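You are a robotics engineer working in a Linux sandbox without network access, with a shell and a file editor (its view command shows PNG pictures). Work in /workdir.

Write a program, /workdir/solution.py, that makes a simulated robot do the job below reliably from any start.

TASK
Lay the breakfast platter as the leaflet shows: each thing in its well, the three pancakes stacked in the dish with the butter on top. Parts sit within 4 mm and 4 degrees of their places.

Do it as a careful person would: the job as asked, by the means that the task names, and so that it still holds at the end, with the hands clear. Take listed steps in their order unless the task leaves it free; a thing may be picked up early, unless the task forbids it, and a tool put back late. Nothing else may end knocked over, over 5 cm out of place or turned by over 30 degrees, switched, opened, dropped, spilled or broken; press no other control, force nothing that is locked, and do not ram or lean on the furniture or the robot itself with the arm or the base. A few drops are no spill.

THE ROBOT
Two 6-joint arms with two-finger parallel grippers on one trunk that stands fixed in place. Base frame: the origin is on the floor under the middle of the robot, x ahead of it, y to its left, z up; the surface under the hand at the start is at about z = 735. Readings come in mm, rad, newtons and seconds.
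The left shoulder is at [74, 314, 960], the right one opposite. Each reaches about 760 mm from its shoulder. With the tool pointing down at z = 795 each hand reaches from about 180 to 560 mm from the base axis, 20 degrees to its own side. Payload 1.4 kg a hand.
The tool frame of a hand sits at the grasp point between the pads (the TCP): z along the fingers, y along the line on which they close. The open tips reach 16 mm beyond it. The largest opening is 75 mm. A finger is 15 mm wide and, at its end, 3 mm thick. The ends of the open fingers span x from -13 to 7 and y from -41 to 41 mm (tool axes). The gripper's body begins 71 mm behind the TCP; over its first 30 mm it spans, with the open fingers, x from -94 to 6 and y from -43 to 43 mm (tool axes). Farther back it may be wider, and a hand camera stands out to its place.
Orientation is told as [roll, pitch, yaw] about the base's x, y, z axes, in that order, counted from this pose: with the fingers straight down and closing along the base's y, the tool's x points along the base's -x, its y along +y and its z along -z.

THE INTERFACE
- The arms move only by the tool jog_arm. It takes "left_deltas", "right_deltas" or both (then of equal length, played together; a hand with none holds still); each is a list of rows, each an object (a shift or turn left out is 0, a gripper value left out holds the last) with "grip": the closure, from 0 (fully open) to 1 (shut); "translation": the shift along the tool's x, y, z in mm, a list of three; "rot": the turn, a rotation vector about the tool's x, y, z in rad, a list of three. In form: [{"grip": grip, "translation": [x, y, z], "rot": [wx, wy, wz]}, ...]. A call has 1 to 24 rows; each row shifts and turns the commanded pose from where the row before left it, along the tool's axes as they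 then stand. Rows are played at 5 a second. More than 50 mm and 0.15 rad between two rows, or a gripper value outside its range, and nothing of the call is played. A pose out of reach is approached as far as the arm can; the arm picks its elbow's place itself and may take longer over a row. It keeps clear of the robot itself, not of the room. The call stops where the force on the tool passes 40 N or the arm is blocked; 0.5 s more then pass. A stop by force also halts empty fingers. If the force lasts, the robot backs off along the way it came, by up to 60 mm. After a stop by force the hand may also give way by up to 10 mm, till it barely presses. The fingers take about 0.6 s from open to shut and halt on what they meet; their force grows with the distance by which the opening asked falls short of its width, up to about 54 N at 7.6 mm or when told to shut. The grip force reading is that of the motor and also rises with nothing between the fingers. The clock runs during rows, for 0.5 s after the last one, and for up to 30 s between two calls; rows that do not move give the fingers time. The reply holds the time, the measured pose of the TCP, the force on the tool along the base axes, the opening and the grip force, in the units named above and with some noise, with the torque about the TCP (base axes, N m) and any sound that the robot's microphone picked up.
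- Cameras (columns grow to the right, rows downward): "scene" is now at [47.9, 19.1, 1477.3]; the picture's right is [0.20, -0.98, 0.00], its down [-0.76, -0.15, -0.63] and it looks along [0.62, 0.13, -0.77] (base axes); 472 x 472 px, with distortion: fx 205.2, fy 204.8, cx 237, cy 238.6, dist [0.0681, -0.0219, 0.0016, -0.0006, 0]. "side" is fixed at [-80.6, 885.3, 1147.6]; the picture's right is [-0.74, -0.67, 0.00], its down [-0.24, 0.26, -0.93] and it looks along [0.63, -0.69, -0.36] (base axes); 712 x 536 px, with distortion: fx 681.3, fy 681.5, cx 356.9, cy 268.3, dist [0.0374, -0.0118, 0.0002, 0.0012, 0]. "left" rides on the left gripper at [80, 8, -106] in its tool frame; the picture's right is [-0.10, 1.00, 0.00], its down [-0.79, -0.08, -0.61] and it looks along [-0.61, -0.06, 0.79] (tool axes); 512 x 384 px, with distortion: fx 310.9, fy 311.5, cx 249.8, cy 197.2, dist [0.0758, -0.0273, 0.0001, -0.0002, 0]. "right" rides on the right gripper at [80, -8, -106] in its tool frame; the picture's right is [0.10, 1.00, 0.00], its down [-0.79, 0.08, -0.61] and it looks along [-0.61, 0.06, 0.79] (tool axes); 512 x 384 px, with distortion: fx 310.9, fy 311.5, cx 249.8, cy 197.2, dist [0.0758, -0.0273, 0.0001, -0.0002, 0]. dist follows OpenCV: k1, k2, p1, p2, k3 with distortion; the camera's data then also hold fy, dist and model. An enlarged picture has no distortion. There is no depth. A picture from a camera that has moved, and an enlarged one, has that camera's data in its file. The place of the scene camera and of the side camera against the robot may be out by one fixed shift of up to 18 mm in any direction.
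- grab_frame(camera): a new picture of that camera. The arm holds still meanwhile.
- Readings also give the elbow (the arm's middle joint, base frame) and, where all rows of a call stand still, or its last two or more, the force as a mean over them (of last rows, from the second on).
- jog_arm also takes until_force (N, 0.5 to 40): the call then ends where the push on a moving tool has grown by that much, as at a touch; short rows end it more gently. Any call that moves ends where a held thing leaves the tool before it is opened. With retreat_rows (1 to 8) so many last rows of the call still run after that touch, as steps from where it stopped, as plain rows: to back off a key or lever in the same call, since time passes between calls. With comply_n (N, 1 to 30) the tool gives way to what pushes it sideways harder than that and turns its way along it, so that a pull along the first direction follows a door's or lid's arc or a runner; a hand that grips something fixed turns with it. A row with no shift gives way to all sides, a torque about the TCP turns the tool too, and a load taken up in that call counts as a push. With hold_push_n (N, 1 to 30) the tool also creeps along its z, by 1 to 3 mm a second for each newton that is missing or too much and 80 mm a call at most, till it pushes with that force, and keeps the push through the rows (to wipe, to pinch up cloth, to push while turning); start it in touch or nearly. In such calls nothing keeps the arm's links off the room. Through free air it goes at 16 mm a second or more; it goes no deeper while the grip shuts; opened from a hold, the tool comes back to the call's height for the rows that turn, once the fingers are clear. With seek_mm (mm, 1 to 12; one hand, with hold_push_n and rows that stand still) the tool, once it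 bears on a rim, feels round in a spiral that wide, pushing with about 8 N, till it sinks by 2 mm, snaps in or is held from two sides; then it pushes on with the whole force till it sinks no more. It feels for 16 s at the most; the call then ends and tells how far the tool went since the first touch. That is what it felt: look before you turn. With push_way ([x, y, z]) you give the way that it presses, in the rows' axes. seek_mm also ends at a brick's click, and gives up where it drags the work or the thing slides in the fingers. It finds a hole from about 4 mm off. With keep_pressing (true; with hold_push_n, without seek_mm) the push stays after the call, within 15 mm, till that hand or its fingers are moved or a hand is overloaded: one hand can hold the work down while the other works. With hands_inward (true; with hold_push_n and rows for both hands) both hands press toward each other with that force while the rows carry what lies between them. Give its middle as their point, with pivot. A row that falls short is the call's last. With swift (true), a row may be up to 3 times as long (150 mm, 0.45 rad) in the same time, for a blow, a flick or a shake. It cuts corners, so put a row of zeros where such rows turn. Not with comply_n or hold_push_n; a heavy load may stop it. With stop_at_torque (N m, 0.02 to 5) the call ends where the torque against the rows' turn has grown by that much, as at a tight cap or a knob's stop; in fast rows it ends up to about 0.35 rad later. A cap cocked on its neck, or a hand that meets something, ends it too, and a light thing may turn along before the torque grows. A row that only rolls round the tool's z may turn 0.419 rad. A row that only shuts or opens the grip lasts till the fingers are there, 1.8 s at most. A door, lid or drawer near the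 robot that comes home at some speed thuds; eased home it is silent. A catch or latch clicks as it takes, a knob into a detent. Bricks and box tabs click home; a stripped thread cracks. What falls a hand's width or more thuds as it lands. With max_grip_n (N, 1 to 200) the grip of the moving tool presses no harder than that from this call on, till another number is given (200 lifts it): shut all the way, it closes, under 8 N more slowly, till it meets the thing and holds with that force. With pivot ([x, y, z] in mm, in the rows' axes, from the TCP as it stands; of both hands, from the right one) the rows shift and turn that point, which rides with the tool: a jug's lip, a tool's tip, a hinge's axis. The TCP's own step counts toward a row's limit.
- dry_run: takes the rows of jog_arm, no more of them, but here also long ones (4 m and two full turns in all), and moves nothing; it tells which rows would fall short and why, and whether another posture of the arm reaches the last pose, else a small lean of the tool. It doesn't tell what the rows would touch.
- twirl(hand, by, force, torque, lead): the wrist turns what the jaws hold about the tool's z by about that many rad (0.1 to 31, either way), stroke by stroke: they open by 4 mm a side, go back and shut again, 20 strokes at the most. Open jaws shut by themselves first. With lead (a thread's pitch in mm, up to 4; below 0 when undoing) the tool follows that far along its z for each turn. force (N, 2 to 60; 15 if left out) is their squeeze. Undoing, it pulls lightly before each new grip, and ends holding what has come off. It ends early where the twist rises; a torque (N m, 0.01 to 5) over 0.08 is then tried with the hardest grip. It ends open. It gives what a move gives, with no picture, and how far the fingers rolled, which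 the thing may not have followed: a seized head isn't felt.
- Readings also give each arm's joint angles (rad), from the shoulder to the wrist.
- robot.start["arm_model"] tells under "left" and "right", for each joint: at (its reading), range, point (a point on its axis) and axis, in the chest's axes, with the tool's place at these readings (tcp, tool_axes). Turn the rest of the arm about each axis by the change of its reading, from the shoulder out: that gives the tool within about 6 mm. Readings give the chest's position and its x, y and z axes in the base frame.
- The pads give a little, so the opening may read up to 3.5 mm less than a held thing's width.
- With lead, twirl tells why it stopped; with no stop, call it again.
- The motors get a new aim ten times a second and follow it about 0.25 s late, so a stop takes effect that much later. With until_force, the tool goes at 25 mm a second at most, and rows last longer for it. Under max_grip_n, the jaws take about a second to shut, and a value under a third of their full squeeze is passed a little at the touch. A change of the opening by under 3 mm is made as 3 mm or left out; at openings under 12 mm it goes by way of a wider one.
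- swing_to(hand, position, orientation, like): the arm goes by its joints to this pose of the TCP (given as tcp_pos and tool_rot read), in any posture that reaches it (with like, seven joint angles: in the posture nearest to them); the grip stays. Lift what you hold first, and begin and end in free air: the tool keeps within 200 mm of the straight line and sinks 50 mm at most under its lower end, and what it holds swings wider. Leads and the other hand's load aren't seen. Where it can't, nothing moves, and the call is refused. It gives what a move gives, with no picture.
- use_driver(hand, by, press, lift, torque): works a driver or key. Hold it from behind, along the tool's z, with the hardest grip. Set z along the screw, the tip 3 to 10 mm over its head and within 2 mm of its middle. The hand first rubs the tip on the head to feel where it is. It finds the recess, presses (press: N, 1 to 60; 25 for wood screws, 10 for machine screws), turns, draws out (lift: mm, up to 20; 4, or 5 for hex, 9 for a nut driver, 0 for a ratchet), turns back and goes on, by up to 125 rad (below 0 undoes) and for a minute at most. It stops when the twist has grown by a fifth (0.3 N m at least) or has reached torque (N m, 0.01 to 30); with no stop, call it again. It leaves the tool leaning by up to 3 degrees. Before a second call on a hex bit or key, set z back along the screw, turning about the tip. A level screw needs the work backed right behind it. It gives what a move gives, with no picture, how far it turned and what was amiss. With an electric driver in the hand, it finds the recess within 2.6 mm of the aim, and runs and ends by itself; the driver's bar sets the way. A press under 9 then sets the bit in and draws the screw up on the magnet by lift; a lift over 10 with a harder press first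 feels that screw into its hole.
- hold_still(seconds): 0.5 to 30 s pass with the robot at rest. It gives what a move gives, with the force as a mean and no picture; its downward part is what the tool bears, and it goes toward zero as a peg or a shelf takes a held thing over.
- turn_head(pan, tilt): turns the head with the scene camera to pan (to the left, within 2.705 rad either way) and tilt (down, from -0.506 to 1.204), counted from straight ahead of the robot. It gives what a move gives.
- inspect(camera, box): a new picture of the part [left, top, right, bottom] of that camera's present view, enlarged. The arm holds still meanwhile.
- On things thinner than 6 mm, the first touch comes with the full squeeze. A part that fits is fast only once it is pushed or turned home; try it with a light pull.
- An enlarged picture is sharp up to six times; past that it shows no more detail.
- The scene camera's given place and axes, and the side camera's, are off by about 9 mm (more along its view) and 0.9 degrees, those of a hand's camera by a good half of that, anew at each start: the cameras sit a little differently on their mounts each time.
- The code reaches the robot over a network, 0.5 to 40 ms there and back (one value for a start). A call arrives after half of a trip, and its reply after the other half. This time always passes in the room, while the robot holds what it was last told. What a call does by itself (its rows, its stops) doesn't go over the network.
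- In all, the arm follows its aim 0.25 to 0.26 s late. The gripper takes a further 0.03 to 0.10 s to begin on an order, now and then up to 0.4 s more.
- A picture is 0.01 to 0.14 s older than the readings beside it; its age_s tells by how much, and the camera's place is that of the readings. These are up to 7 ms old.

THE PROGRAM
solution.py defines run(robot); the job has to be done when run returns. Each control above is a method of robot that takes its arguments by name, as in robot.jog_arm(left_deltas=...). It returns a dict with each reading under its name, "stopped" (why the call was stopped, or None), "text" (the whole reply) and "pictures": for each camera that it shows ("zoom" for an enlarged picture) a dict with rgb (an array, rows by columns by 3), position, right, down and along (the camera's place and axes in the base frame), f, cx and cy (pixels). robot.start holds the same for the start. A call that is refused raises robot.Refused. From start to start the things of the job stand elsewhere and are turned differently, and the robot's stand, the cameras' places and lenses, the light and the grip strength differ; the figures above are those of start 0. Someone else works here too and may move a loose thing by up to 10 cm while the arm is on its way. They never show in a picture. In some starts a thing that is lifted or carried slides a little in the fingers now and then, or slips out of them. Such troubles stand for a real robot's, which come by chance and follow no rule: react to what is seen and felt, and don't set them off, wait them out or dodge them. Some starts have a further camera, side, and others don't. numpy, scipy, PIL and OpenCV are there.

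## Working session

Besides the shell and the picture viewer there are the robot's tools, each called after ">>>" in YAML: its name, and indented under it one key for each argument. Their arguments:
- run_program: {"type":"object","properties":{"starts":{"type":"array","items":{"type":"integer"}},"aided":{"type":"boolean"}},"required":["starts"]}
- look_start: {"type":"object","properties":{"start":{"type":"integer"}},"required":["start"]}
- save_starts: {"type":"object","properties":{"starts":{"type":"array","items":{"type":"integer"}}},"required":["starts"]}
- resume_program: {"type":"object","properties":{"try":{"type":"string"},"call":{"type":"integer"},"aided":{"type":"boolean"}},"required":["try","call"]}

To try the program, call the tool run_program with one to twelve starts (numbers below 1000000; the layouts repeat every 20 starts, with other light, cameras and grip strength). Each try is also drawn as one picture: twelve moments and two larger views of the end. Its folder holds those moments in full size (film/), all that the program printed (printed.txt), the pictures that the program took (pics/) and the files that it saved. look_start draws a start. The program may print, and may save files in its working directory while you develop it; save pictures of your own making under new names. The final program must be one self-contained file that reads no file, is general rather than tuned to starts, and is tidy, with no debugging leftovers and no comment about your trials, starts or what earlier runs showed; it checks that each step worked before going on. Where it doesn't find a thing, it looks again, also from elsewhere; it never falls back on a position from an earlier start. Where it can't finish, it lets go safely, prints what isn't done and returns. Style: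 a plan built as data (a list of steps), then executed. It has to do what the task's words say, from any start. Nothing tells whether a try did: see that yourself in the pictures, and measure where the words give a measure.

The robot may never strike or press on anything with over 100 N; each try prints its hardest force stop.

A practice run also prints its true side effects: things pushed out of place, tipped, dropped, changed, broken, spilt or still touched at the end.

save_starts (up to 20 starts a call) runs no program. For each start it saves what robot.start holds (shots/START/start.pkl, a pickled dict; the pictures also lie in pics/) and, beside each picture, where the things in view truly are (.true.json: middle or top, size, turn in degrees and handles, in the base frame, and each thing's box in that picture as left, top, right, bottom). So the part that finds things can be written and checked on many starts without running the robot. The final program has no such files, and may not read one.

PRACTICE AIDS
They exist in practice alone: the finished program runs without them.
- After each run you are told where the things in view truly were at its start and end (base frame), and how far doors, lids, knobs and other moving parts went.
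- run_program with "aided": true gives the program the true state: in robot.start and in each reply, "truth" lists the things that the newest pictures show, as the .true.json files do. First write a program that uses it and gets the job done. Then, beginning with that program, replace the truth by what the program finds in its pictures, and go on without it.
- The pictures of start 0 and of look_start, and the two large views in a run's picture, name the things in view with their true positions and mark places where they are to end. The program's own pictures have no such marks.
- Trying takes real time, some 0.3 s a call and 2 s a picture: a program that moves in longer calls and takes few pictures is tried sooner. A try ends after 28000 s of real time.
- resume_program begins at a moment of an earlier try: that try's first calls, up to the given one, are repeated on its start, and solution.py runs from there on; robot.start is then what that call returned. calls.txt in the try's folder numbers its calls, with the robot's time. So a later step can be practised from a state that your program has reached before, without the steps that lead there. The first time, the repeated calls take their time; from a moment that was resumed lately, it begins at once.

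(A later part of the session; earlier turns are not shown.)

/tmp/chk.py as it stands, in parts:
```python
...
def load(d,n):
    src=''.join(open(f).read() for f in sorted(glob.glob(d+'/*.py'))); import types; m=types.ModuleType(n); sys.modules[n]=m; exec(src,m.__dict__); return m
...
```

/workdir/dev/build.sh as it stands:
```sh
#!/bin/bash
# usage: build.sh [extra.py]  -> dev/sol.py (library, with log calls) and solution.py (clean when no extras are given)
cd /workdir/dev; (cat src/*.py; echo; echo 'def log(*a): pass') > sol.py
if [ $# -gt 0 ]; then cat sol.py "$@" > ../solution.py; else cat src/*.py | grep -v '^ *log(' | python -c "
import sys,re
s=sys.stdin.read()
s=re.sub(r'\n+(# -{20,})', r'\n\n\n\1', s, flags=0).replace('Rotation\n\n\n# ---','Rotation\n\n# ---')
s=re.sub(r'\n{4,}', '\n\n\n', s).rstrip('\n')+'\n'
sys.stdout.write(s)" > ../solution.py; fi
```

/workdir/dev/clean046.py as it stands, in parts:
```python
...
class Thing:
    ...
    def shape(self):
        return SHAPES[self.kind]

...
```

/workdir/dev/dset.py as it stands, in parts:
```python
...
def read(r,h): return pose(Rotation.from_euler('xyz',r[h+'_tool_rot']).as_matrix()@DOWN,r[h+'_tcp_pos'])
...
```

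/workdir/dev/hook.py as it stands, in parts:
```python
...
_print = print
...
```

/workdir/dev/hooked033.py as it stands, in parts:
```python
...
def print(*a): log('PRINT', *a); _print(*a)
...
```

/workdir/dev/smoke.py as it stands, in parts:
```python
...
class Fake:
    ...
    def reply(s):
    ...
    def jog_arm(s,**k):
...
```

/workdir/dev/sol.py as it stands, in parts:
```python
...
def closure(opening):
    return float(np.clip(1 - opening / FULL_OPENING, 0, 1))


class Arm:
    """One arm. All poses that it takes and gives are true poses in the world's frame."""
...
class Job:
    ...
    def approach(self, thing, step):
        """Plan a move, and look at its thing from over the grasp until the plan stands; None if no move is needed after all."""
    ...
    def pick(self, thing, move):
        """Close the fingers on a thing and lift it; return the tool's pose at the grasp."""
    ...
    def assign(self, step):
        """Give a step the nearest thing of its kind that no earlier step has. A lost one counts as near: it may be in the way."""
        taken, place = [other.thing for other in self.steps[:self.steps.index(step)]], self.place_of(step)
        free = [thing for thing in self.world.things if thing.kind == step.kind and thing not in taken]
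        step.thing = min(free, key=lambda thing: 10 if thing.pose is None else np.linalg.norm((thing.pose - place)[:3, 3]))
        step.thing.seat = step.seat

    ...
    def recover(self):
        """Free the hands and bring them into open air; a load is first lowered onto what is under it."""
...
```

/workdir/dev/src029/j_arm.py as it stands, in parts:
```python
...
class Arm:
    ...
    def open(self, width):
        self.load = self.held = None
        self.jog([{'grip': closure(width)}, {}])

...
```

>>> resume_program:
  try: "046_start134"
  call: 1

```text
start 134: the program ran to its end; ended at 96 s after 88 calls; force stops 0; side effects: none; picture: runs/047_start134/film.png
truly, at the start (base frame, mm): breakfast platter middle [365.0, 25.0, 742.0], turned -90.0 degrees; blue pancake dish middle [460.0, 418.0, 756.0], turned -29.0 degrees; mini pancake middle [308.0, 429.0, 755.0], turned -90.0 degrees; mini pancake middle [252.0, 318.0, 755.0], turned 63.0 degrees; mini pancake middle [197.0, 431.0, 755.0], turned 103.0 degrees; butter cube middle [200.0, 250.0, 750.0], turned -172.0 degrees; white egg cup middle [377.0, 270.0, 762.0], turned -90.0 degrees; boiled egg middle [537.0, 235.0, 755.0], turned 110.0 degrees; blue coffee cup middle [466.0, -245.0, 772.0], turned -122.0 degrees; corked syrup cruet middle [342.0, -417.0, 788.0], turned 111.0 degrees; white jam pot middle [463.0, -424.0, 763.0], turned -157.0 degrees; jam pot lid middle [244.0, -415.0, 756.0], turned -1.0 degrees; rolled red napkin middle [319.0, -211.0, 759.0], turned 89.0 degrees; dessert fork middle [320.0, -281.0, 751.0], turned -88.0 degrees; egg spoon middle [287.0, -330.0, 751.0], turned -94.0 degrees; green prep board middle [350.0, -304.0, 739.0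], turned -92.0 degrees
truly, at the end (base frame, mm): breakfast platter middle [365.0, 25.0, 742.0], turned -90.0 degrees; blue pancake dish middle [460.0, 418.0, 756.0], turned -29.0 degrees; mini pancake middle [308.0, 429.0, 755.0], turned -90.0 degrees; mini pancake middle [252.0, 318.0, 755.0], turned 63.0 degrees; mini pancake middle [197.0, 431.0, 755.0], turned 103.0 degrees; butter cube middle [200.0, 250.0, 750.0], turned -172.0 degrees; white egg cup middle [377.0, 270.0, 762.0], turned -90.0 degrees; boiled egg middle [537.0, 235.0, 755.0], turned 110.0 degrees; blue coffee cup middle [466.0, -245.0, 772.0], turned -122.0 degrees; corked syrup cruet middle [342.0, -417.0, 788.0], turned 111.0 degrees; white jam pot middle [463.0, -424.0, 763.0], turned -157.0 degrees; jam pot lid middle [244.0, -415.0, 756.0], turned -1.0 degrees; rolled red napkin middle [319.0, -211.0, 759.0], turned 89.0 degrees; dessert fork middle [320.0, -281.0, 751.0], turned -88.0 degrees; egg spoon middle [287.0, -330.0, 751.0], turned -94.0 degrees; green prep board middle [350.0, -304.0, 739.0], turned -92.0 degrees
dry ['stopped', 'text', 'every row is in reach', 'pictures'] every row is in reach
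head 1.0 75.0
insp ['stopped', 'text', '9.98 times; it has an f, cx and cy of its own', 'pictures']
3 0 45.0 3.30:0.0/11.4 4.30:0.0/10.9 5.30:0.0/11.6 6.30:0.0/11.7 7.30:0.0/11.8
3 0 44.6 3.10:0.0/0.0 4.20:0.0/0.0 5.20:0.0/0.1 6.20:0.0/0.0 7.20:0.0/0.2
3 20.9 44.3 2.10:19.2/0.0 3.10:19.2/0.0 4.10:19.2/0.0 5.10:19.2/0.0 6.20:19.2/0.0
3 20.9 44.3 2.10:19.2/0.1 3.10:19.2/0.1 4.10:19.2/0.0 5.10:19.2/0.1 6.10:19.2/0.2
7 20.9 44.3 1.90:20.5/0.0 2.90:20.5/0.1 3.90:20.5/0.1 4.90:20.5/0.0 5.90:20.5/0.1
7 20.9 44.6 2.10:19.5/0.0 3.20:19.5/0.2 4.20:19.5/0.0 5.20:19.5/0.1 6.20:19.5/0.1
8 20.9 44.6 1.90:20.5/0.0 2.90:20.5/0.0 3.90:20.5/0.1 4.90:20.5/0.1 5.90:20.5/0.1
8 20.9 44.6 2.10:22.6/0.0 3.10:22.6/0.1 4.10:22.6/0.1 5.10:22.6/0.0 6.10:22.6/0.0
12 20.9 44.6 1.90:20.5/0.1 2.90:20.5/0.0 3.90:20.5/0.1 4.90:20.5/0.0 5.90:20.5/0.1
12 20.9 44.6 1.90:20.5/0.1 3.00:20.5/0.1 4.00:20.5/0.0 5.00:20.5/0.1 6.00:20.5/0.0
200 20.9 44.6 0.90:20.5/0.1 1.90:20.5/0.1 2.90:20.5/0.1 4.00:20.5/0.1 5.00:20.5/0.1
200 20.9 44.6 0.90:20.5/0.1 1.90:20.5/0.0 2.90:20.5/0.0 3.90:20.5/0.2 4.90:20.5/0.1
```

```bash
cd /workdir; cat > solution.py <<'EOF'
import pickle
def run(robot):
    sign=[1]; D={}
    def j(w=None, f=None, n=1, move=0.):
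        sign[0]*=-1 if move else 1
        rows=[{'translation':[0,0,move*sign[0]]} for _ in range(n)]
        if w is not None: rows[0]['grip']=1-w/75
        r=robot.jog_arm(left_deltas=rows, **({'max_grip_n':f} if f else {}))
        return r['time'], r['left_opening'], r['left_finger_force']
    for rep in range(170):
        for f,start,aim in ((200,24.,21.),(200,45.,21.),(3,24.,21.),(3,45.,21.),(3,45.,0.)):
            a=j(start+6,200); b=j(start,200)
            out=[a,b,j(aim,f,1,2.),j(None,None,1,2.),j(None,None,1,2.)]
            D.setdefault((f,start,aim),[]).append(out)
    pickle.dump(D,open('D.pkl','wb'))
EOF
```

```text
(no output)
```

>>> resume_program:
  try: "046_start134"
  call: 1

```text
start 134: the program ran to its end; ended at 3668 s after 4250 calls; force stops 0; side effects: none; picture: runs/048_start134/film.png
truly, at the start (base frame, mm): breakfast platter middle [365.0, 25.0, 742.0], turned -90.0 degrees; blue pancake dish middle [460.0, 418.0, 756.0], turned -29.0 degrees; mini pancake middle [308.0, 429.0, 755.0], turned -90.0 degrees; mini pancake middle [252.0, 318.0, 755.0], turned 63.0 degrees; mini pancake middle [197.0, 431.0, 755.0], turned 103.0 degrees; butter cube middle [200.0, 250.0, 750.0], turned -172.0 degrees; white egg cup middle [377.0, 270.0, 762.0], turned -90.0 degrees; boiled egg middle [537.0, 235.0, 755.0], turned 110.0 degrees; blue coffee cup middle [466.0, -245.0, 772.0], turned -122.0 degrees; corked syrup cruet middle [342.0, -417.0, 788.0], turned 111.0 degrees; white jam pot middle [463.0, -424.0, 763.0], turned -157.0 degrees; jam pot lid middle [244.0, -415.0, 756.0], turned -1.0 degrees; rolled red napkin middle [319.0, -211.0, 759.0], turned 89.0 degrees; dessert fork middle [320.0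, -281.0, 751.0], turned -88.0 degrees; egg spoon middle [287.0, -330.0, 751.0], turned -94.0 degrees; green prep board middle [350.0, -304.0, 739.0], turned -92.0 degrees
truly, at the end (base frame, mm): breakfast platter middle [365.0, 25.0, 742.0], turned -90.0 degrees; blue pancake dish middle [460.0, 418.0, 756.0], turned -29.0 degrees; mini pancake middle [308.0, 429.0, 755.0], turned -90.0 degrees; mini pancake middle [252.0, 318.0, 755.0], turned 63.0 degrees; mini pancake middle [197.0, 431.0, 755.0], turned 103.0 degrees; butter cube middle [200.0, 250.0, 750.0], turned -172.0 degrees; white egg cup middle [377.0, 270.0, 762.0], turned -90.0 degrees; boiled egg middle [537.0, 235.0, 755.0], turned 110.0 degrees; blue coffee cup middle [466.0, -245.0, 772.0], turned -122.0 degrees; corked syrup cruet middle [342.0, -417.0, 788.0], turned 111.0 degrees; white jam pot middle [463.0, -424.0, 763.0], turned -157.0 degrees; jam pot lid middle [244.0, -415.0, 756.0], turned -1.0 degrees; rolled red napkin middle [319.0, -211.0, 759.0], turned 89.0 degrees; dessert fork middle [320.0, -281.0, 751.0], turned -88.0 degrees; egg spoon middle [287.0, -330.0, 751.0], turned -94.0 degrees; green prep board middle [350.0, -304.0, 739.0], turned -92.0 degrees
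```

```bash
cd /workdir; cp dev/clean046.py solution.py; cat > dev/dd1.py <<'EOF'
import pickle,numpy as np,collections,sys
D=pickle.load(open('/workdir/runs/%s/D.pkl'%sys.argv[1],'rb'))
for k,v in D.items():
    v=np.array(v); dt=np.diff(v[:,:,0],axis=1); o=v[:,:,1]
    print('==',k,len(v),'median dt',np.median(dt,0).round(2),'median o',np.median(o,0))
    for c in range(1,o.shape[1]): print('  pct col',c,np.percentile(o[:,c],[0,2,10,50,90,98,100]).round(1))
    odd=(np.abs(o-np.median(o,0))[:,1:].max(1)>3.5)|(np.abs(dt-np.median(dt,0)).max(1)>.25)
    for i in np.flatnonzero(odd)[:14]: print('    ',i,dt[i].round(1),o[i])
    print('  odd',odd.sum())
EOF
python dev/dd1.py 048_start134
```

```text
== (200, 24.0, 21.0) 170 median dt [0.9 1.2 0.7 0.7] median o [30.1 23.9 21.1 21.1 21.1]
  pct col 1 [23.6 23.9 23.9 23.9 24.2 24.2 24.5]
  pct col 2 [20.5 21.1 21.1 21.1 21.1 21.4 21.4]
  pct col 3 [20.5 21.1 21.1 21.1 21.1 21.4 21.4]
  pct col 4 [20.5 21.1 21.1 21.1 21.1 21.4 21.4]
     1 [0.9 0.7 0.7 0.7] [30.1 23.9 21.1 21.1 21.1]
     3 [1.  0.7 0.7 0.7] [30.1 23.9 21.1 21.1 21.1]
     6 [0.9 0.7 0.7 0.8] [30.1 23.9 21.1 21.1 21.1]
     8 [0.9 0.7 0.7 0.8] [30.1 23.9 21.1 21.1 21.1]
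     10 [0.7 0.7 0.7 0.8] [30.1 23.9 21.1 21.1 21.1]
     12 [0.9 0.7 0.7 0.7] [30.1 23.9 21.1 21.1 21.1]
     14 [0.9 0.7 0.7 0.7] [30.1 23.9 21.1 21.1 21.1]
     19 [0.7 0.7 0.7 0.8] [30.1 24.2 21.1 21.1 21.1]
     21 [0.9 0.7 0.7 0.7] [30.1 24.2 21.1 21.1 21.1]
     28 [0.9 0.7 0.7 0.7] [30.1 23.9 21.1 21.1 21.1]
     30 [0.7 0.7 0.7 0.7] [30.1 23.9 21.1 21.1 21.1]
     32 [0.7 0.7 0.7 0.8] [30.1 23.9 21.1 21.1 21.1]
     34 [0.7 0.7 0.7 0.7] [30.1 24.2 21.1 21.1 21.1]
     36 [0.9 0.8 0.7 0.7] [30.1 23.9 21.1 21.1 21.1]
  odd 52
== (200, 45.0, 21.0) 170 median dt [0.9 1.2 0.7 0.7] median o [51.1 45.  21.1 21.1 21.1]
  pct col 1 [44.6 45.  45.  45.  45.  45.3 45.6]
  pct col 2 [20.5 21.1 21.1 21.1 21.1 21.4 21.4]
  pct col 3 [20.5 21.1 21.1 21.1 21.1 21.4 21.4]
  pct col 4 [20.5 21.1 21.1 21.1 21.1 21.4 21.4]
     5 [0.9 0.8 0.7 0.7] [51.1 45.  21.1 21.1 21.1]
     6 [0.9 0.7 0.7 0.7] [51.1 45.  21.1 21.1 21.1]
     10 [0.7 0.7 0.7 0.7] [51.1 45.  21.1 21.1 21.1]
     12 [0.9 0.7 0.7 0.7] [51.1 45.  21.1 21.1 21.1]
     16 [1.  0.7 0.7 0.7] [51.1 45.  21.1 21.1 21.1]
     18 [0.9 0.8 0.7 0.7] [51.1 45.  21.1 21.1 21.1]
     19 [0.9 0.7 0.7 0.7] [51.1 45.3 21.1 21.1 21.1]
     21 [1.  0.7 0.7 0.7] [51.1 45.3 21.1 21.1 21.1]
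     28 [0.9 0.7 0.7 0.7] [51.1 45.  21.1 21.1 21.1]
     30 [0.9 0.7 0.7 0.7] [51.1 45.  21.1 21.1 21.1]
     32 [1.1 0.7 0.7 0.7] [51.1 45.  21.1 21.1 21.1]
     34 [1.  0.7 0.7 0.7] [51.1 45.  21.1 21.1 21.1]
     37 [1.1 0.7 0.7 0.7] [51.1 45.  21.1 21.1 21.1]
     39 [0.9 0.7 0.7 0.7] [51.1 45.  21.1 21.1 21.1]
  odd 53
== (3, 24.0, 21.0) 170 median dt [0.9 1.2 0.7 0.7] median o [30.1 23.9 20.1 20.1 20.1]
  pct col 1 [23.6 23.9 23.9 23.9 24.2 24.2 24.5]
  pct col 2 [19.5 20.1 20.1 20.1 21.1 21.1 21.4]
  pct col 3 [19.5 20.1 20.1 20.1 21.1 21.1 21.4]
  pct col 4 [19.5 20.1 20.1 20.1 21.1 21.1 21.4]
     4 [0.9 0.7 0.7 0.7] [30.1 23.9 20.1 20.1 20.1]
     10 [1.  0.7 0.7 0.7] [30.1 23.9 20.1 20.1 20.1]
     17 [0.9 0.7 0.7 0.7] [30.1 23.9 20.1 20.1 20.1]
     22 [0.9 0.7 0.7 0.7] [30.1 23.9 20.1 20.1 20.1]
     24 [0.9 0.7 0.7 0.7] [30.1 23.9 20.1 20.1 20.1]
     26 [0.9 0.7 0.7 0.7] [30.1 23.9 20.1 20.1 20.1]
     34 [0.9 0.8 0.7 0.7] [30.1 24.2 20.1 20.1 20.1]
     35 [0.9 0.7 0.7 0.7] [30.1 24.2 20.1 20.1 20.1]
     37 [0.9 0.7 0.7 0.7] [30.1 23.9 20.1 20.1 20.1]
     51 [0.9 0.8 0.7 0.7] [30.1 23.9 20.1 20.1 20.1]
     55 [0.9 0.8 0.7 0.7] [30.1 23.9 20.1 20.1 20.1]
     56 [0.7 0.7 0.7 0.7] [30.1 24.2 20.1 20.1 20.1]
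     58 [0.9 0.7 0.7 0.7] [30.1 23.9 20.1 20.1 20.1]
     66 [0.9 0.8 0.7 0.7] [30.1 23.9 20.1 20.1 20.1]
  odd 47
== (3, 45.0, 21.0) 170 median dt [0.9 1.2 0.7 0.7] median o [51.1 45.  29.1 20.1 20.1]
  pct col 1 [44.6 45.  45.  45.  45.  45.3 45.6]
  pct col 2 [20.1 26.  27.  29.1 35.  36.  36.6]
  pct col 3 [19.5 20.1 20.1 20.1 24.8 26.  26.4]
  pct col 4 [19.5 20.1 20.1 20.1 21.1 21.1 21.4]
     0 [1.1 0.7 0.7 0.7] [51.1 45.  35.  23.2 20.1]
     2 [0.7 0.7 0.7 0.7] [51.1 45.  35.  23.2 20.1]
     6 [0.8 0.7 0.7 0.7] [51.1 45.  35.  26.  20.1]
     8 [0.9 0.7 0.7 0.7] [51.1 45.  35.  26.  20.1]
     15 [0.9 0.7 0.7 0.7] [51.1 45.  35.  23.2 20.1]
     17 [0.9 0.7 0.7 0.7] [51.1 45.  35.  24.8 20.1]
     21 [0.9 0.8 0.7 0.7] [51.1 45.3 35.3 26.4 20.1]
     22 [0.9 0.7 0.7 0.7] [51.1 45.  35.  24.8 20.1]
     24 [0.9 0.7 0.7 0.7] [51.1 45.  35.  24.8 20.1]
     26 [1.1 0.7 0.7 0.7] [51.1 45.  35.  24.8 20.1]
     32 [1.  0.7 0.7 0.7] [51.1 45.  36.  23.9 21.1]
     35 [0.9 0.7 0.7 0.7] [51.1 45.3 35.3 25.1 20.1]
     41 [0.9 0.8 0.7 0.7] [51.1 45.  35.  26.  20.1]
     46 [0.9 0.7 0.7 0.7] [51.1 45.  35.  23.2 20.1]
  odd 62
== (3, 45.0, 0.0) 170 median dt [0.9 1.2 0.7 0.7] median o [51.1 45.  29.1 17.1  5.9]
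  pct col 1 [44.6 45.  45.  45.  45.  45.3 45.6]
  pct col 2 [22.9 26.  27.  29.1 35.  35.3 36. ]
  pct col 3 [ 8.7 13.  17.1 17.1 24.8 26.  26.4]
  pct col 4 [ 0.   0.   0.   5.9 13.9 14.3 14.9]
     0 [0.9 1.2 0.7 0.7] [51.1 45.  30.1 18.   0.9]
     2 [0.7 0.7 0.7 0.7] [51.1 45.  35.  24.8 13.9]
     3 [0.9 1.2 0.8 0.7] [51.1 45.  27.  18.   0. ]
     4 [1.  0.7 0.7 0.7] [51.1 45.  35.  26.  13.9]
     5 [0.7 1.2 0.8 0.8] [51.1 45.  27.  14.9  0. ]
     9 [0.7 1.2 0.8 0.7] [51.1 45.  27.  18.   0. ]
     10 [0.9 1.3 0.7 0.7] [51.1 45.  27.  18.   0. ]
     11 [0.9 1.2 0.7 0.8] [51.1 45.  26.7 17.1  0. ]
     13 [0.9 0.7 0.7 0.8] [51.1 45.  35.  23.2 13.9]
     14 [0.9 0.8 0.7 0.7] [51.1 45.  35.  26.  13.9]
     15 [0.7 0.7 0.7 0.7] [51.1 45.  35.  24.8 13.9]
     17 [1.  1.2 0.7 0.7] [51.1 45.  31.9 22.9 10.8]
     18 [0.9 1.2 0.8 0.7] [51.1 45.  27.3 18.   0.3]
     19 [0.9 0.8 0.7 0.7] [51.1 45.3 35.3 26.4 14.3]
  odd 99
```

```bash
cd /workdir; python - <<'EOF'
import pickle,numpy as np,collections,glob,re
D=pickle.load(open('runs/048_start134/D.pkl','rb'))
v=np.concatenate([np.array(x) for x in D.values()]); dt=np.diff(v[:,:,0],axis=1).round(1)
for c in range(4): print(c,sorted(collections.Counter(dt[:,c]).items()))
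def closes(run):
    st,C=pickle.load(open('runs/%s/calls.pkl'%run,'rb'))
    L=[l for l in open('runs/%s/log.txt'%run) if 'pinch' in l or 'pick butter' in l]
    T=[r.get('time') for n,k,r in C]
    for i in range(1,len(T)): T[i]=T[i] if T[i] is not None else T[i-1]
    return C,T,L
for run in ('043_start86','043_start94'):
    C,T,L=closes(run); print(run); out=[]
    for i,(n,k,r) in enumerate(C):
        if k.get('max_grip_n')==7:
            g=k['left_deltas'][0]['grip']
            out.append('%d:%.1f>%.1f dt%.1f %.1f/%.1f'%(i,C[i-1][2]['left_opening'],75*(1-g),T[i]-T[i-1],r['left_opening'],r['left_finger_force']))
    print(' | '.join(out[:26]))
EOF
```

```text
0 [(np.float64(0.7), 204), (np.float64(0.8), 11), (np.float64(0.9), 515), (np.float64(1.0), 98), (np.float64(1.1), 19), (np.float64(1.2), 1), (np.float64(1.3), 2)]
1 [(np.float64(0.7), 207), (np.float64(0.8), 42), (np.float64(0.9), 1), (np.float64(1.1), 2), (np.float64(1.2), 394), (np.float64(1.3), 192), (np.float64(1.4), 5), (np.float64(1.5), 3), (np.float64(1.6), 1), (np.float64(1.7), 1), (np.float64(1.8), 1), (np.float64(1.9), 1)]
2 [(np.float64(0.7), 658), (np.float64(0.8), 184), (np.float64(0.9), 1), (np.float64(1.0), 3), (np.float64(1.1), 2), (np.float64(1.3), 1), (np.float64(1.6), 1)]
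3 [(np.float64(0.7), 705), (np.float64(0.8), 138), (np.float64(0.9), 4), (np.float64(1.0), 2), (np.float64(1.1), 1)]
043_start86
74:44.1>20.9 dt2.5 20.3/8.2 | 95:45.2>20.9 dt2.3 20.9/3.9 | 114:43.8>20.9 dt2.1 20.6/4.7 | 136:43.8>20.9 dt2.2 20.3/8.1 | 159:45.2>20.9 dt2.1 20.0/8.5 | 181:44.9>20.9 dt2.1 20.3/8.4 | 199:45.5>20.9 dt2.3 20.9/3.2 | 221:45.2>20.9 dt2.3 20.9/4.8 | 242:43.8>20.9 dt2.1 20.3/8.2 | 269:44.9>20.9 dt2.7 21.5/0.1 | 272:30.4>20.7 dt1.3 20.3/0.1 | 275:30.4>19.5 dt1.3 20.3/0.1 | 278:31.3>19.5 dt1.5 18.3/0.2 | 281:27.3>17.5 dt1.3 17.4/0.2 | 284:27.3>16.6 dt1.3 17.4/0.1 | 287:28.4>16.6 dt1.6 15.9/2.7 | 299:45.5>20.9 dt2.4 20.9/2.9 | 327:44.9>20.9 dt2.4 20.9/4.3 | 360:43.8>20.9 dt2.1 20.3/7.7 | 383:29.9>20.9 dt1.8 20.6/0.0 | 386:29.6>19.8 dt1.3 19.4/0.1 | 389:29.6>18.6 dt1.3 19.4/0.0 | 392:30.4>18.6 dt1.5 17.4/0.0 | 395:26.4>16.6 dt1.3 16.5/0.2 | 398:26.7>15.7 dt1.3 15.1/8.9
043_start94
74:43.9>20.9 dt2.1 20.9/4.2 | 94:44.8>20.9 dt2.2 20.2/8.6 | 116:43.9>20.9 dt2.1 20.9/4.5 | 135:43.9>20.9 dt2.1 20.3/8.2 | 156:45.2>20.9 dt2.4 20.9/4.0 | 174:44.8>20.9 dt2.7 20.5/0.1 | 177:29.5>19.7 dt1.3 19.4/0.0 | 180:29.5>18.6 dt1.4 17.5/0.1 | 183:28.4>16.7 dt1.5 15.8/2.2
```

```bash
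cd /workdir; cat > dev/cyc.py <<'EOF'

# ---- dev: compare ways of closing on the butter
class Stop(BaseException): pass
def _cycles(arm, force):
    h = arm.hand; last = [arm.reply['time']]; R = []
    def j(rows, f):
        r = arm.robot.r.jog_arm(**{h + '_deltas': rows}, max_grip_n=f); dt = r['time'] - last[0]; last[0] = r['time']
        return round(dt, 1), r[h + '_opening'], r[h + '_finger_force']
    g = lambda w, x=0: dict({'grip': closure(w + .2)}, **({'translation': [x, 0, 0]} if x else {}))
    m = lambda x: {'translation': [x, 0, 0]}
    S = STRATS(g, m)
    def find(aim):
        while aim > 12:
            j([g(aim + 9)], 200); r = j([g(aim), {}], 200); R.append(('find', aim) + r)
            if r[2] > 1.2: break
            aim -= 1
        return aim
    aim, n, ev = find(23), {k: 0 for k in S}, []
    for rep in range(ROUNDS_):
        for k, (f, rows) in S.items():
            o = j([g(aim + 9)], 200); r = j(rows(aim), f); n[k] += 1; R.append((k, aim) + r + o)
            if r[2] < .6 and r[1] < aim + .9:
                new = find(aim)
                if new < aim: ev.append('%s(%d>%d dt%.1f open-dt%.1f)' % (k, aim, new, r[0], o[0]))
                aim = new
            if aim < 14: break
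        if aim < 14: break
    pickle.dump(R, open('R.pkl', 'wb')); _print('rounds', rep + 1, *ev)
    raise Stop
def STRATS(g, m): return {
    'A': (7, lambda a: [g(a), {}, {}]),
    'B': (200, lambda a: [g(a), {}]),
    'C': (200, lambda a: [g(a + 6), g(a + 3), g(a), {}]),
    'D': (200, lambda a: [g(a, 1), m(-1), {}]),
    'F': (200, lambda a: [g(a + 6, .7), g(a + 3, -.7), g(a, .7), m(-.7), {}]),
}
ROUNDS_ = 150
Arm.shut = _cycles
def _lay(s):
    step = s.steps[0]; s.assign(step)
    b = next(t for t in s.world.things if t.kind == 'butter')
    try:
        for i in range(3):
            try:
                if b.pose is None: s.find(b)
                s.pick(b, s.approach(b, step))
            except Trouble as t: print(t); s.recover()
    except Stop: pass
    s.steps = []
Job.lay = _lay
Job.finish = lambda s: None
EOF
bash dev/build.sh hook.py cyc.py
```

```text
(no output)
```

>>> run_program:
  starts: [134,106,86,94,101,109]

```text
start 134: the program ran to its end; ended at 316 s after 161 calls; force stops 0; side effects: breakfast butter broken; breakfast butter is still touched; picture: runs/049_start134/film.png
truly, at the start (base frame, mm): breakfast platter middle [365.0, 25.0, 742.0], turned -90.0 degrees; blue pancake dish middle [460.0, 418.0, 756.0], turned -29.0 degrees; mini pancake middle [308.0, 429.0, 755.0], turned -90.0 degrees; mini pancake middle [252.0, 318.0, 755.0], turned 63.0 degrees; mini pancake middle [197.0, 431.0, 755.0], turned 103.0 degrees; butter cube middle [200.0, 250.0, 750.0], turned -172.0 degrees; white egg cup middle [377.0, 270.0, 762.0], turned -90.0 degrees; boiled egg middle [537.0, 235.0, 755.0], turned 110.0 degrees; blue coffee cup middle [466.0, -245.0, 772.0], turned -122.0 degrees; corked syrup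 cruet middle [342.0, -417.0, 788.0], turned 111.0 degrees; white jam pot middle [463.0, -424.0, 763.0], turned -157.0 degrees; jam pot lid middle [244.0, -415.0, 756.0], turned -1.0 degrees; rolled red napkin middle [319.0, -211.0, 759.0], turned 89.0 degrees; dessert fork middle [320.0, -281.0, 751.0], turned -88.0 degrees; egg spoon middle [287.0, -330.0, 751.0], turned -94.0 degrees; green prep board middle [350.0, -304.0, 739.0], turned -92.0 degrees
truly, at the end (base frame, mm): breakfast platter middle [365.0, 25.0, 742.0], turned -90.0 degrees; blue pancake dish middle [460.0, 418.0, 756.0], turned -29.0 degrees; mini pancake middle [308.0, 429.0, 755.0], turned -90.0 degrees; mini pancake middle [252.0, 318.0, 755.0], turned 63.0 degrees; mini pancake middle [197.0, 431.0, 755.0], turned 103.0 degrees; butter cube middle [195.0, 248.0, 751.0], turned -171.0 degrees; white egg cup middle [377.0, 270.0, 762.0], turned -90.0 degrees; boiled egg middle [537.0, 235.0, 755.0], turned 110.0 degrees; blue coffee cup middle [466.0, -245.0, 772.0], turned -122.0 degrees; corked syrup cruet middle [342.0, -417.0, 788.0], turned 111.0 degrees; white jam pot middle [463.0, -424.0, 763.0], turned -157.0 degrees; jam pot lid middle [244.0, -415.0, 756.0], turned -1.0 degrees; rolled red napkin middle [319.0, -211.0, 759.0], turned 89.0 degrees; dessert fork middle [320.0, -281.0, 751.0], turned -88.0 degrees; egg spoon middle [287.0, -330.0, 751.0], turned -94.0 degrees; green prep board middle [345.0, 354.0, 746.0], turned -90.0 degrees
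rounds 6 C(21>16 dt1.8 open-dt0.7) D(16>13 dt1.7 open-dt0.9)

start 106: the program ran to its end; ended at 248 s after 119 calls; force stops 0; side effects: breakfast butter broken; breakfast butter is still touched; picture: runs/049_start106/film.png
truly, at the start (base frame, mm): breakfast platter middle [465.0, -25.0, 742.0], turned -90.0 degrees; blue pancake dish middle [601.0, 408.0, 756.0], turned 72.0 degrees; mini pancake middle [414.0, 379.0, 755.0], turned -93.0 degrees; mini pancake middle [400.0, 246.0, 755.0], turned 88.0 degrees; mini pancake middle [295.0, 219.0, 755.0], turned 85.0 degrees; butter cube middle [485.0, 366.0, 750.0], turned 164.0 degrees; white egg cup middle [476.0, 217.0, 762.0], turned -93.0 degrees; boiled egg middle [562.0, 219.0, 774.0], turned -93.0 degrees; blue coffee cup middle [600.0, -291.0, 772.0], turned 16.0 degrees; corked syrup cruet middle [567.0, -373.0, 788.0], turned -90.0 degrees; white jam pot middle [546.0, -450.0, 763.0], turned 120.0 degrees; jam pot lid middle [393.0, -454.0, 756.0], turned -25.0 degrees; rolled red napkin middle [399.0, -242.0, 759.0], turned 92.0 degrees; dessert fork middle [429.0, -299.0, 751.0], turned 87.0 degrees; egg spoon middle [383.0, -381.0, 751.0], turned -92.0 degrees; pump collar middle [560.0, 564.0, 744.0], turned -90.0 degrees
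truly, at the end (base frame, mm): breakfast platter middle [465.0, -25.0, 742.0], turned -90.0 degrees; blue pancake dish middle [601.0, 408.0, 756.0], turned 72.0 degrees; mini pancake middle [414.0, 379.0, 755.0], turned -93.0 degrees; mini pancake middle [400.0, 246.0, 755.0], turned 88.0 degrees; mini pancake middle [295.0, 219.0, 755.0], turned 85.0 degrees; butter cube middle [486.0, 367.0, 751.0], turned 164.0 degrees; white egg cup middle [476.0, 217.0, 762.0], turned -93.0 degrees; boiled egg middle [562.0, 219.0, 774.0], turned -93.0 degrees; blue coffee cup middle [600.0, -291.0, 772.0], turned 16.0 degrees; corked syrup cruet middle [567.0, -373.0, 788.0], turned -90.0 degrees; white jam pot middle [546.0, -450.0, 763.0], turned 120.0 degrees; jam pot lid middle [393.0, -454.0, 756.0], turned -25.0 degrees; rolled red napkin middle [399.0, -242.0, 759.0], turned 92.0 degrees; dessert fork middle [429.0, -299.0, 751.0], turned 87.0 degrees; egg spoon middle [383.0, -381.0, 751.0], turned -92.0 degrees; green prep board middle [448.0, 303.0, 746.0], turned -93.0 degrees
rounds 2 F(21>16 dt2.0 open-dt1.0) C(16>13 dt2.1 open-dt0.9)

start 86: the program ran to its end; ended at 266 s after 128 calls; force stops 0; side effects: breakfast butter broken; breakfast butter is still touched; picture: runs/049_start86/film.png
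truly, at the start (base frame, mm): breakfast platter middle [465.0, -25.0, 742.0], turned -90.0 degrees; blue pancake dish middle [601.0, 408.0, 756.0], turned 72.0 degrees; mini pancake middle [414.0, 379.0, 755.0], turned -93.0 degrees; mini pancake middle [400.0, 246.0, 755.0], turned 88.0 degrees; mini pancake middle [295.0, 219.0, 755.0], turned 85.0 degrees; butter cube middle [485.0, 366.0, 750.0], turned 164.0 degrees; white egg cup middle [476.0, 217.0, 762.0], turned -93.0 degrees; boiled egg middle [562.0, 219.0, 774.0], turned -93.0 degrees; blue coffee cup middle [600.0, -291.0, 772.0], turned 16.0 degrees; corked syrup cruet middle [567.0, -373.0, 788.0], turned -90.0 degrees; white jam pot middle [546.0, -450.0, 763.0], turned 120.0 degrees; jam pot lid middle [393.0, -454.0, 756.0], turned -25.0 degrees; rolled red napkin middle [399.0, -242.0, 759.0], turned 92.0 degrees; dessert fork middle [429.0, -299.0, 751.0], turned 87.0 degrees; egg spoon middle [383.0, -381.0, 751.0], turned -92.0 degrees; green prep board middle [448.0, 303.0, 746.0], turned -93.0 degrees
truly, at the end (base frame, mm): breakfast platter middle [465.0, -25.0, 742.0], turned -90.0 degrees; blue pancake dish middle [601.0, 408.0, 756.0], turned 72.0 degrees; mini pancake middle [414.0, 379.0, 755.0], turned -93.0 degrees; mini pancake middle [400.0, 246.0, 755.0], turned 88.0 degrees; mini pancake middle [295.0, 219.0, 755.0], turned 85.0 degrees; butter cube middle [486.0, 366.0, 751.0], turned 164.0 degrees; white egg cup middle [476.0, 217.0, 762.0], turned -93.0 degrees; boiled egg middle [562.0, 219.0, 774.0], turned -93.0 degrees; blue coffee cup middle [600.0, -291.0, 772.0], turned 16.0 degrees; corked syrup cruet middle [567.0, -373.0, 788.0], turned -90.0 degrees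; white jam pot middle [546.0, -450.0, 763.0], turned 120.0 degrees; jam pot lid middle [393.0, -454.0, 756.0], turned -25.0 degrees; rolled red napkin middle [399.0, -242.0, 759.0], turned 92.0 degrees; dessert fork middle [429.0, -299.0, 751.0], turned 87.0 degrees; egg spoon middle [383.0, -381.0, 751.0], turned -92.0 degrees; green prep board middle [448.0, 303.0, 746.0], turned -93.0 degrees
rounds 3 F(21>16 dt2.0 open-dt0.7) C(16>13 dt6.6 open-dt1.0)

start 94: the program ran to its end; ended at 232 s after 102 calls; force stops 0; side effects: none; picture: runs/049_start94/film.png
truly, at the start (base frame, mm): breakfast platter middle [365.0, 25.0, 742.0], turned -90.0 degrees; blue pancake dish middle [459.0, 418.0, 756.0], turned -29.0 degrees; mini pancake middle [307.0, 429.0, 755.0], turned -90.0 degrees; mini pancake middle [252.0, 318.0, 755.0], turned 63.0 degrees; mini pancake middle [196.0, 431.0, 755.0], turned 103.0 degrees; butter cube middle [200.0, 250.0, 750.0], turned -172.0 degrees; white egg cup middle [377.0, 270.0, 762.0], turned -90.0 degrees; boiled egg middle [537.0, 235.0, 755.0], turned 110.0 degrees; blue coffee cup middle [466.0, -245.0, 772.0], turned -122.0 degrees; corked syrup cruet middle [342.0, -417.0, 788.0], turned 111.0 degrees; white jam pot middle [463.0, -424.0, 763.0], turned -157.0 degrees; jam pot lid middle [244.0, -415.0, 756.0], turned -1.0 degrees; rolled red napkin middle [319.0, -211.0, 759.0], turned 89.0 degrees; dessert fork middle [320.0, -281.0, 751.0], turned -88.0 degrees; egg spoon middle [287.0, -330.0, 751.0], turned -94.0 degrees; green prep board middle [351.0, -304.0, 739.0], turned -92.0 degrees
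truly, at the end (base frame, mm): breakfast platter middle [365.0, 25.0, 742.0], turned -90.0 degrees; blue pancake dish middle [459.0, 418.0, 756.0], turned -29.0 degrees; mini pancake middle [307.0, 429.0, 755.0], turned -90.0 degrees; mini pancake middle [252.0, 318.0, 755.0], turned 63.0 degrees; mini pancake middle [196.0, 431.0, 755.0], turned 103.0 degrees; butter cube middle [229.0, 259.0, 750.0], turned -171.0 degrees; white egg cup middle [377.0, 270.0, 762.0], turned -90.0 degrees; boiled egg middle [537.0, 235.0, 755.0], turned 110.0 degrees; blue coffee cup middle [466.0, -245.0, 772.0], turned -122.0 degrees; corked syrup cruet middle [342.0, -417.0, 788.0], turned 111.0 degrees; white jam pot middle [463.0, -424.0, 763.0], turned -157.0 degrees; jam pot lid middle [244.0, -415.0, 756.0], turned -1.0 degrees; rolled red napkin middle [319.0, -211.0, 759.0], turned 89.0 degrees; dessert fork middle [320.0, -281.0, 751.0], turned -88.0 degrees; egg spoon middle [287.0, -330.0, 751.0], turned -94.0 degrees; green prep board middle [345.0, 355.0, 746.0], turned -90.0 degrees
rounds 1

start 101: the program ran to its end; ended at 244 s after 114 calls; force stops 0; side effects: breakfast butter broken; picture: runs/049_start101/film.png
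truly, at the start (base frame, mm): breakfast platter middle [415.0, 25.0, 742.0], turned -90.0 degrees; blue pancake dish middle [497.0, 385.0, 756.0], turned -48.0 degrees; mini pancake middle [347.0, 433.0, 755.0], turned -93.0 degrees; mini pancake middle [335.0, 341.0, 755.0], turned -23.0 degrees; mini pancake middle [261.0, 487.0, 754.0], turned -85.0 degrees; butter cube middle [246.0, 271.0, 750.0], turned 105.0 degrees; white egg cup middle [431.0, 251.0, 762.0], turned 62.0 degrees; boiled egg middle [340.0, 221.0, 763.0], turned 46.0 degrees; blue coffee cup middle [515.0, -236.0, 772.0], turned -122.0 degrees; corked syrup cruet middle [391.0, -386.0, 788.0], turned 31.0 degrees; white jam pot middle [547.0, -413.0, 763.0], turned -60.0 degrees; jam pot lid middle [322.0, -392.0, 756.0], turned 85.0 degrees; rolled red napkin middle [341.0, -206.0, 759.0], turned -92.0 degrees; dessert fork middle [339.0, -266.0, 751.0], turned -90.0 degrees; egg spoon middle [337.0, -322.0, 751.0], turned -94.0 degrees; green prep board middle [381.0, 357.0, 746.0], turned -93.0 degrees
truly, at the end (base frame, mm): breakfast platter middle [415.0, 25.0, 742.0], turned -90.0 degrees; blue pancake dish middle [497.0, 385.0, 756.0], turned -48.0 degrees; mini pancake middle [347.0, 433.0, 755.0], turned -93.0 degrees; mini pancake middle [335.0, 341.0, 755.0], turned -23.0 degrees; mini pancake middle [261.0, 487.0, 754.0], turned -85.0 degrees; butter cube middle [246.0, 271.0, 750.0], turned 105.0 degrees; white egg cup middle [431.0, 251.0, 762.0], turned 62.0 degrees; boiled egg middle [340.0, 221.0, 763.0], turned 46.0 degrees; blue coffee cup middle [515.0, -236.0, 772.0], turned -122.0 degrees; corked syrup cruet middle [391.0, -386.0, 788.0], turned 31.0 degrees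; white jam pot middle [547.0, -413.0, 763.0], turned -60.0 degrees; jam pot lid middle [322.0, -392.0, 756.0], turned 85.0 degrees; rolled red napkin middle [341.0, -206.0, 759.0], turned -92.0 degrees; dessert fork middle [339.0, -266.0, 751.0], turned -90.0 degrees; egg spoon middle [337.0, -322.0, 751.0], turned -94.0 degrees; green prep board middle [381.0, 357.0, 746.0], turned -93.0 degrees
rounds 2 F(21>16 dt1.7 open-dt0.9) C(16>12 dt1.3 open-dt0.7)

start 109: the program ran to its end; ended at 540 s after 381 calls; force stops 0; side effects: breakfast butter broken; breakfast butter is still touched; picture: runs/049_start109/film.png
truly, at the start (base frame, mm): breakfast platter middle [406.0, -32.0, 742.0], turned -91.0 degrees; blue pancake dish middle [480.0, 434.0, 755.0], turned -152.0 degrees; mini pancake middle [351.0, 377.0, 755.0], turned -89.0 degrees; mini pancake middle [345.0, 231.0, 755.0], turned 123.0 degrees; mini pancake middle [263.0, 362.0, 755.0], turned 51.0 degrees; butter cube middle [251.0, 203.0, 750.0], turned -27.0 degrees; white egg cup middle [535.0, 195.0, 762.0], turned -97.0 degrees; boiled egg middle [436.0, 276.0, 770.0], turned -176.0 degrees; blue coffee cup middle [511.0, -291.0, 772.0], turned -121.0 degrees; corked syrup cruet middle [626.0, -416.0, 756.0], turned -89.0 degrees; white jam pot middle [488.0, -394.0, 763.0], turned 174.0 degrees; jam pot lid middle [399.0, -456.0, 756.0], turned 157.0 degrees; rolled red napkin middle [336.0, -263.0, 759.0], turned -91.0 degrees; dessert fork middle [335.0, -323.0, 751.0], turned -89.0 degrees; egg spoon middle [334.0, -379.0, 751.0], turned -93.0 degrees; green prep board middle [397.0, -352.0, 739.0], turned -91.0 degrees
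truly, at the end (base frame, mm): breakfast platter middle [406.0, -32.0, 742.0], turned -91.0 degrees; blue pancake dish middle [480.0, 435.0, 755.0], turned -152.0 degrees; mini pancake middle [351.0, 376.0, 755.0], turned -89.0 degrees; mini pancake middle [345.0, 231.0, 755.0], turned 123.0 degrees; mini pancake middle [263.0, 362.0, 755.0], turned 51.0 degrees; butter cube middle [249.0, 192.0, 751.0], turned -30.0 degrees; white egg cup middle [535.0, 195.0, 762.0], turned -97.0 degrees; boiled egg middle [436.0, 276.0, 770.0], turned -176.0 degrees; blue coffee cup middle [511.0, -291.0, 772.0], turned -121.0 degrees; corked syrup cruet middle [626.0, -416.0, 756.0], turned -89.0 degrees; white jam pot middle [488.0, -394.0, 763.0], turned 174.0 degrees; jam pot lid middle [399.0, -456.0, 756.0], turned 157.0 degrees; rolled red napkin middle [336.0, -263.0, 759.0], turned -91.0 degrees; dessert fork middle [335.0, -323.0, 751.0], turned -89.0 degrees; egg spoon middle [334.0, -379.0, 751.0], turned -93.0 degrees; green prep board middle [389.0, 303.0, 746.0], turned -89.0 degrees
rounds 29 B(21>16 dt1.4 open-dt0.9) B(16>13 dt1.4 open-dt0.8)
```

```bash
cd /workdir; cp dev/clean046.py solution.py; python - <<'EOF'
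import pickle,numpy as np,collections,glob,re
rows=[]
for run in sorted(glob.glob('runs/04[45]_*/calls.pkl')):
    st,C=pickle.load(open(run,'rb'))
    T=[r.get('time') for n,k,r in C]
    for i in range(1,len(T)): T[i]=T[i] if T[i] is not None else T[i-1]
    out=[]
    for i,(n,k,r) in enumerate(C):
        if k.get('max_grip_n')==3 and 'left_deltas' in k:
            o=C[i+1][2]
            out.append('%.1f:%.1f:%.1f/%.0f'%(C[i-1][2]['left_opening']-40,T[i]-T[i-1],o['left_opening'],o['left_finger_force']))
            if o['left_opening']<19: break
    print(run[5:17],' '.join(out))
EOF
```

```text
044_start101 4.9:2.5:21.4/2 4.9:2.5:20.8/5 4.9:2.5:20.8/5 4.6:2.5:20.5/5 4.6:2.3:21.1/3 4.9:3.1:16.8/6
044_start106 5.1:2.4:21.2/2 5.1:2.5:20.7/4 4.7:2.6:20.6/5 4.5:2.6:20.6/6 4.5:2.5:20.6/6 4.5:2.4:21.1/3 5.1:2.6:20.7/4 4.9:2.6:20.6/5 4.5:2.5:20.6/6 4.5:2.6:21.1/4 5.2:3.3:16.8/7
044_start109 5.0:2.5:21.3/2 5.0:2.6:20.7/4 4.7:2.5:20.7/5 4.7:2.6:20.7/6 4.7:2.6:20.7/5 4.7:2.5:20.7/5 4.7:2.7:21.3/2 5.0:2.5:20.7/4 4.7:2.5:21.3/1 5.0:2.6:20.7/4 4.7:2.6:21.3/2 5.3:2.5:21.0/4 5.0:2.6:21.3/2 5.0:2.5:21.3/2 5.3:2.5:18.6/6
044_start82/ 5.1:2.5:20.9/5 4.9:2.3:21.1/2 5.1:2.5:20.9/5 4.9:2.5:20.6/5 4.6:2.3:21.1/3 5.1:2.5:20.9/4 4.9:2.6:21.1/2 5.1:2.6:20.9/5 4.9:2.7:20.6/5 4.6:2.5:20.6/5 4.6:2.3:21.1/3 5.1:2.5:20.9/4 4.9:2.5:20.9/5 4.9:2.5:21.1/2 5.1:2.5:21.4/2 5.1:2.4:21.4/2 5.1:2.5:20.9/4 4.9:2.5:20.6/5
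044_start86/ 4.9:2.5:20.9/5 4.7:2.6:20.6/5 4.7:2.3:21.2/2 4.9:2.5:20.9/4 4.7:2.4:21.2/2 4.9:2.5:20.9/4 4.7:2.5:21.2/2 5.2:3.3:17.1/5
044_start93/ 5.1:2.5:20.7/4 1.8:2.3:20.7/4 4.8:2.5:21.5/2 5.1:2.4:20.4/5 5.1:2.6:20.7/3 4.8:3.3:20.0/6 5.1:2.6:20.7/2 4.8:3.1:20.0/7 4.8:2.5:20.4/4 5.1:2.6:20.4/3 4.4:2.6:20.4/4 4.4:2.5:20.4/5 5.1:3.1:20.0/7 4.8:3.3:20.0/7 4.8:3.2:20.0/7 4.8:3.2:20.0/7 4.8:3.2:20.0/7 4.8:3.1:20.0/7
044_start94/ 1.9:2.4:20.7/5 4.8:2.5:20.5/5 4.6:2.5:20.5/6 4.6:2.5:20.5/6 4.6:2.6:21.1/3 5.0:2.5:20.9/5 5.0:2.4:21.2/2 5.0:2.5:20.9/4 4.8:2.6:21.2/3 5.2:2.5:20.9/4 4.8:2.5:21.2/2 5.0:2.5:20.9/4 4.8:2.6:21.2/2 5.2:2.5:20.9/4 4.8:2.5:20.7/5 5.0:2.5:20.3/2 5.0:3.2:17.5/6
044_start97/ 5.1:2.3:21.4/2 5.1:2.5:21.4/2 5.1:2.5:20.9/4 4.9:2.7:21.2/2 5.1:2.4:21.2/2 5.2:2.5:21.1/4 5.1:2.6:20.7/4 4.9:2.5:20.7/5 4.9:2.5:21.2/2 5.1:3.2:20.6/6 4.5:2.5:21.1/3 5.1:2.5:21.4/2 5.1:2.5:20.7/3 4.9:2.8:21.2/2 5.1:2.5:20.7/5 4.9:2.6:20.7/5 4.9:2.5:20.7/5 4.7:2.6:20.7/5
045_start101 4.9:2.3:21.4/2 4.9:2.3:21.4/1 4.9:2.5:21.4/2 4.9:2.5:20.8/4 3.9:3.0:17.5/6
045_start106 4.0:2.5:20.2/7 4.0:2.6:20.2/8 4.0:2.5:19.6/4 4.5:2.5:20.6/6 4.5:3.3:17.2/7
045_start109 4.1:2.5:20.4/7 5.3:2.6:21.0/4 5.0:2.6:21.3/2 5.3:2.6:21.0/4 5.0:2.9:17.7/6
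045_start86/ 4.1:2.5:20.3/8 4.7:2.6:21.2/2 4.1:2.3:20.9/4 4.7:2.6:20.6/5 3.5:2.5:20.6/6 3.5:3.0:17.7/6
045_start97/ 4.0:2.4:20.9/4 3.9:3.2:20.1/5 4.0:2.5:20.7/4 3.9:2.4:20.7/5 3.9:3.0:19.4/5 4.0:2.4:20.6/2 4.5:2.5:20.2/4 4.0:2.5:20.6/3 4.5:2.5:20.2/4 4.0:2.5:20.1/5 -5.0:1.9:20.2/5 3.9:2.6:19.6/4 -10.4:1.6:20.1/2 -10.9:1.6:19.7/4 3.7:2.5:19.6/4 4.5:2.5:20.2/4 4.0:2.5:20.6/3 4.5:2.5:20.2/4
```

```bash
cd /workdir; python - <<'EOF'
s=open('dev/cyc.py').read()
i=s.index("    S = STRATS"); j=s.index("Arm.shut = _cycles")
s=s[:i]+'''    n = 0
    for rep in range(260):
        for f in (3, 1):
            o = j([g(45)], 200); r = j([g(21), {}, {}], f); R.append((f,) + o + r)
            if r[1] < 20.8 and r[2] < .6 or r[1] < 19: n = 1; break
        if n: break
    pickle.dump(R, open('R.pkl', 'wb')); _print('cycles', len(R), R[-3:] if n else 'no crush')
    raise Stop
'''+s[j:]
open('dev/cyc2.py','w').write(s)
EOF
bash dev/build.sh hook.py cyc2.py
```

```text
(no output)
```

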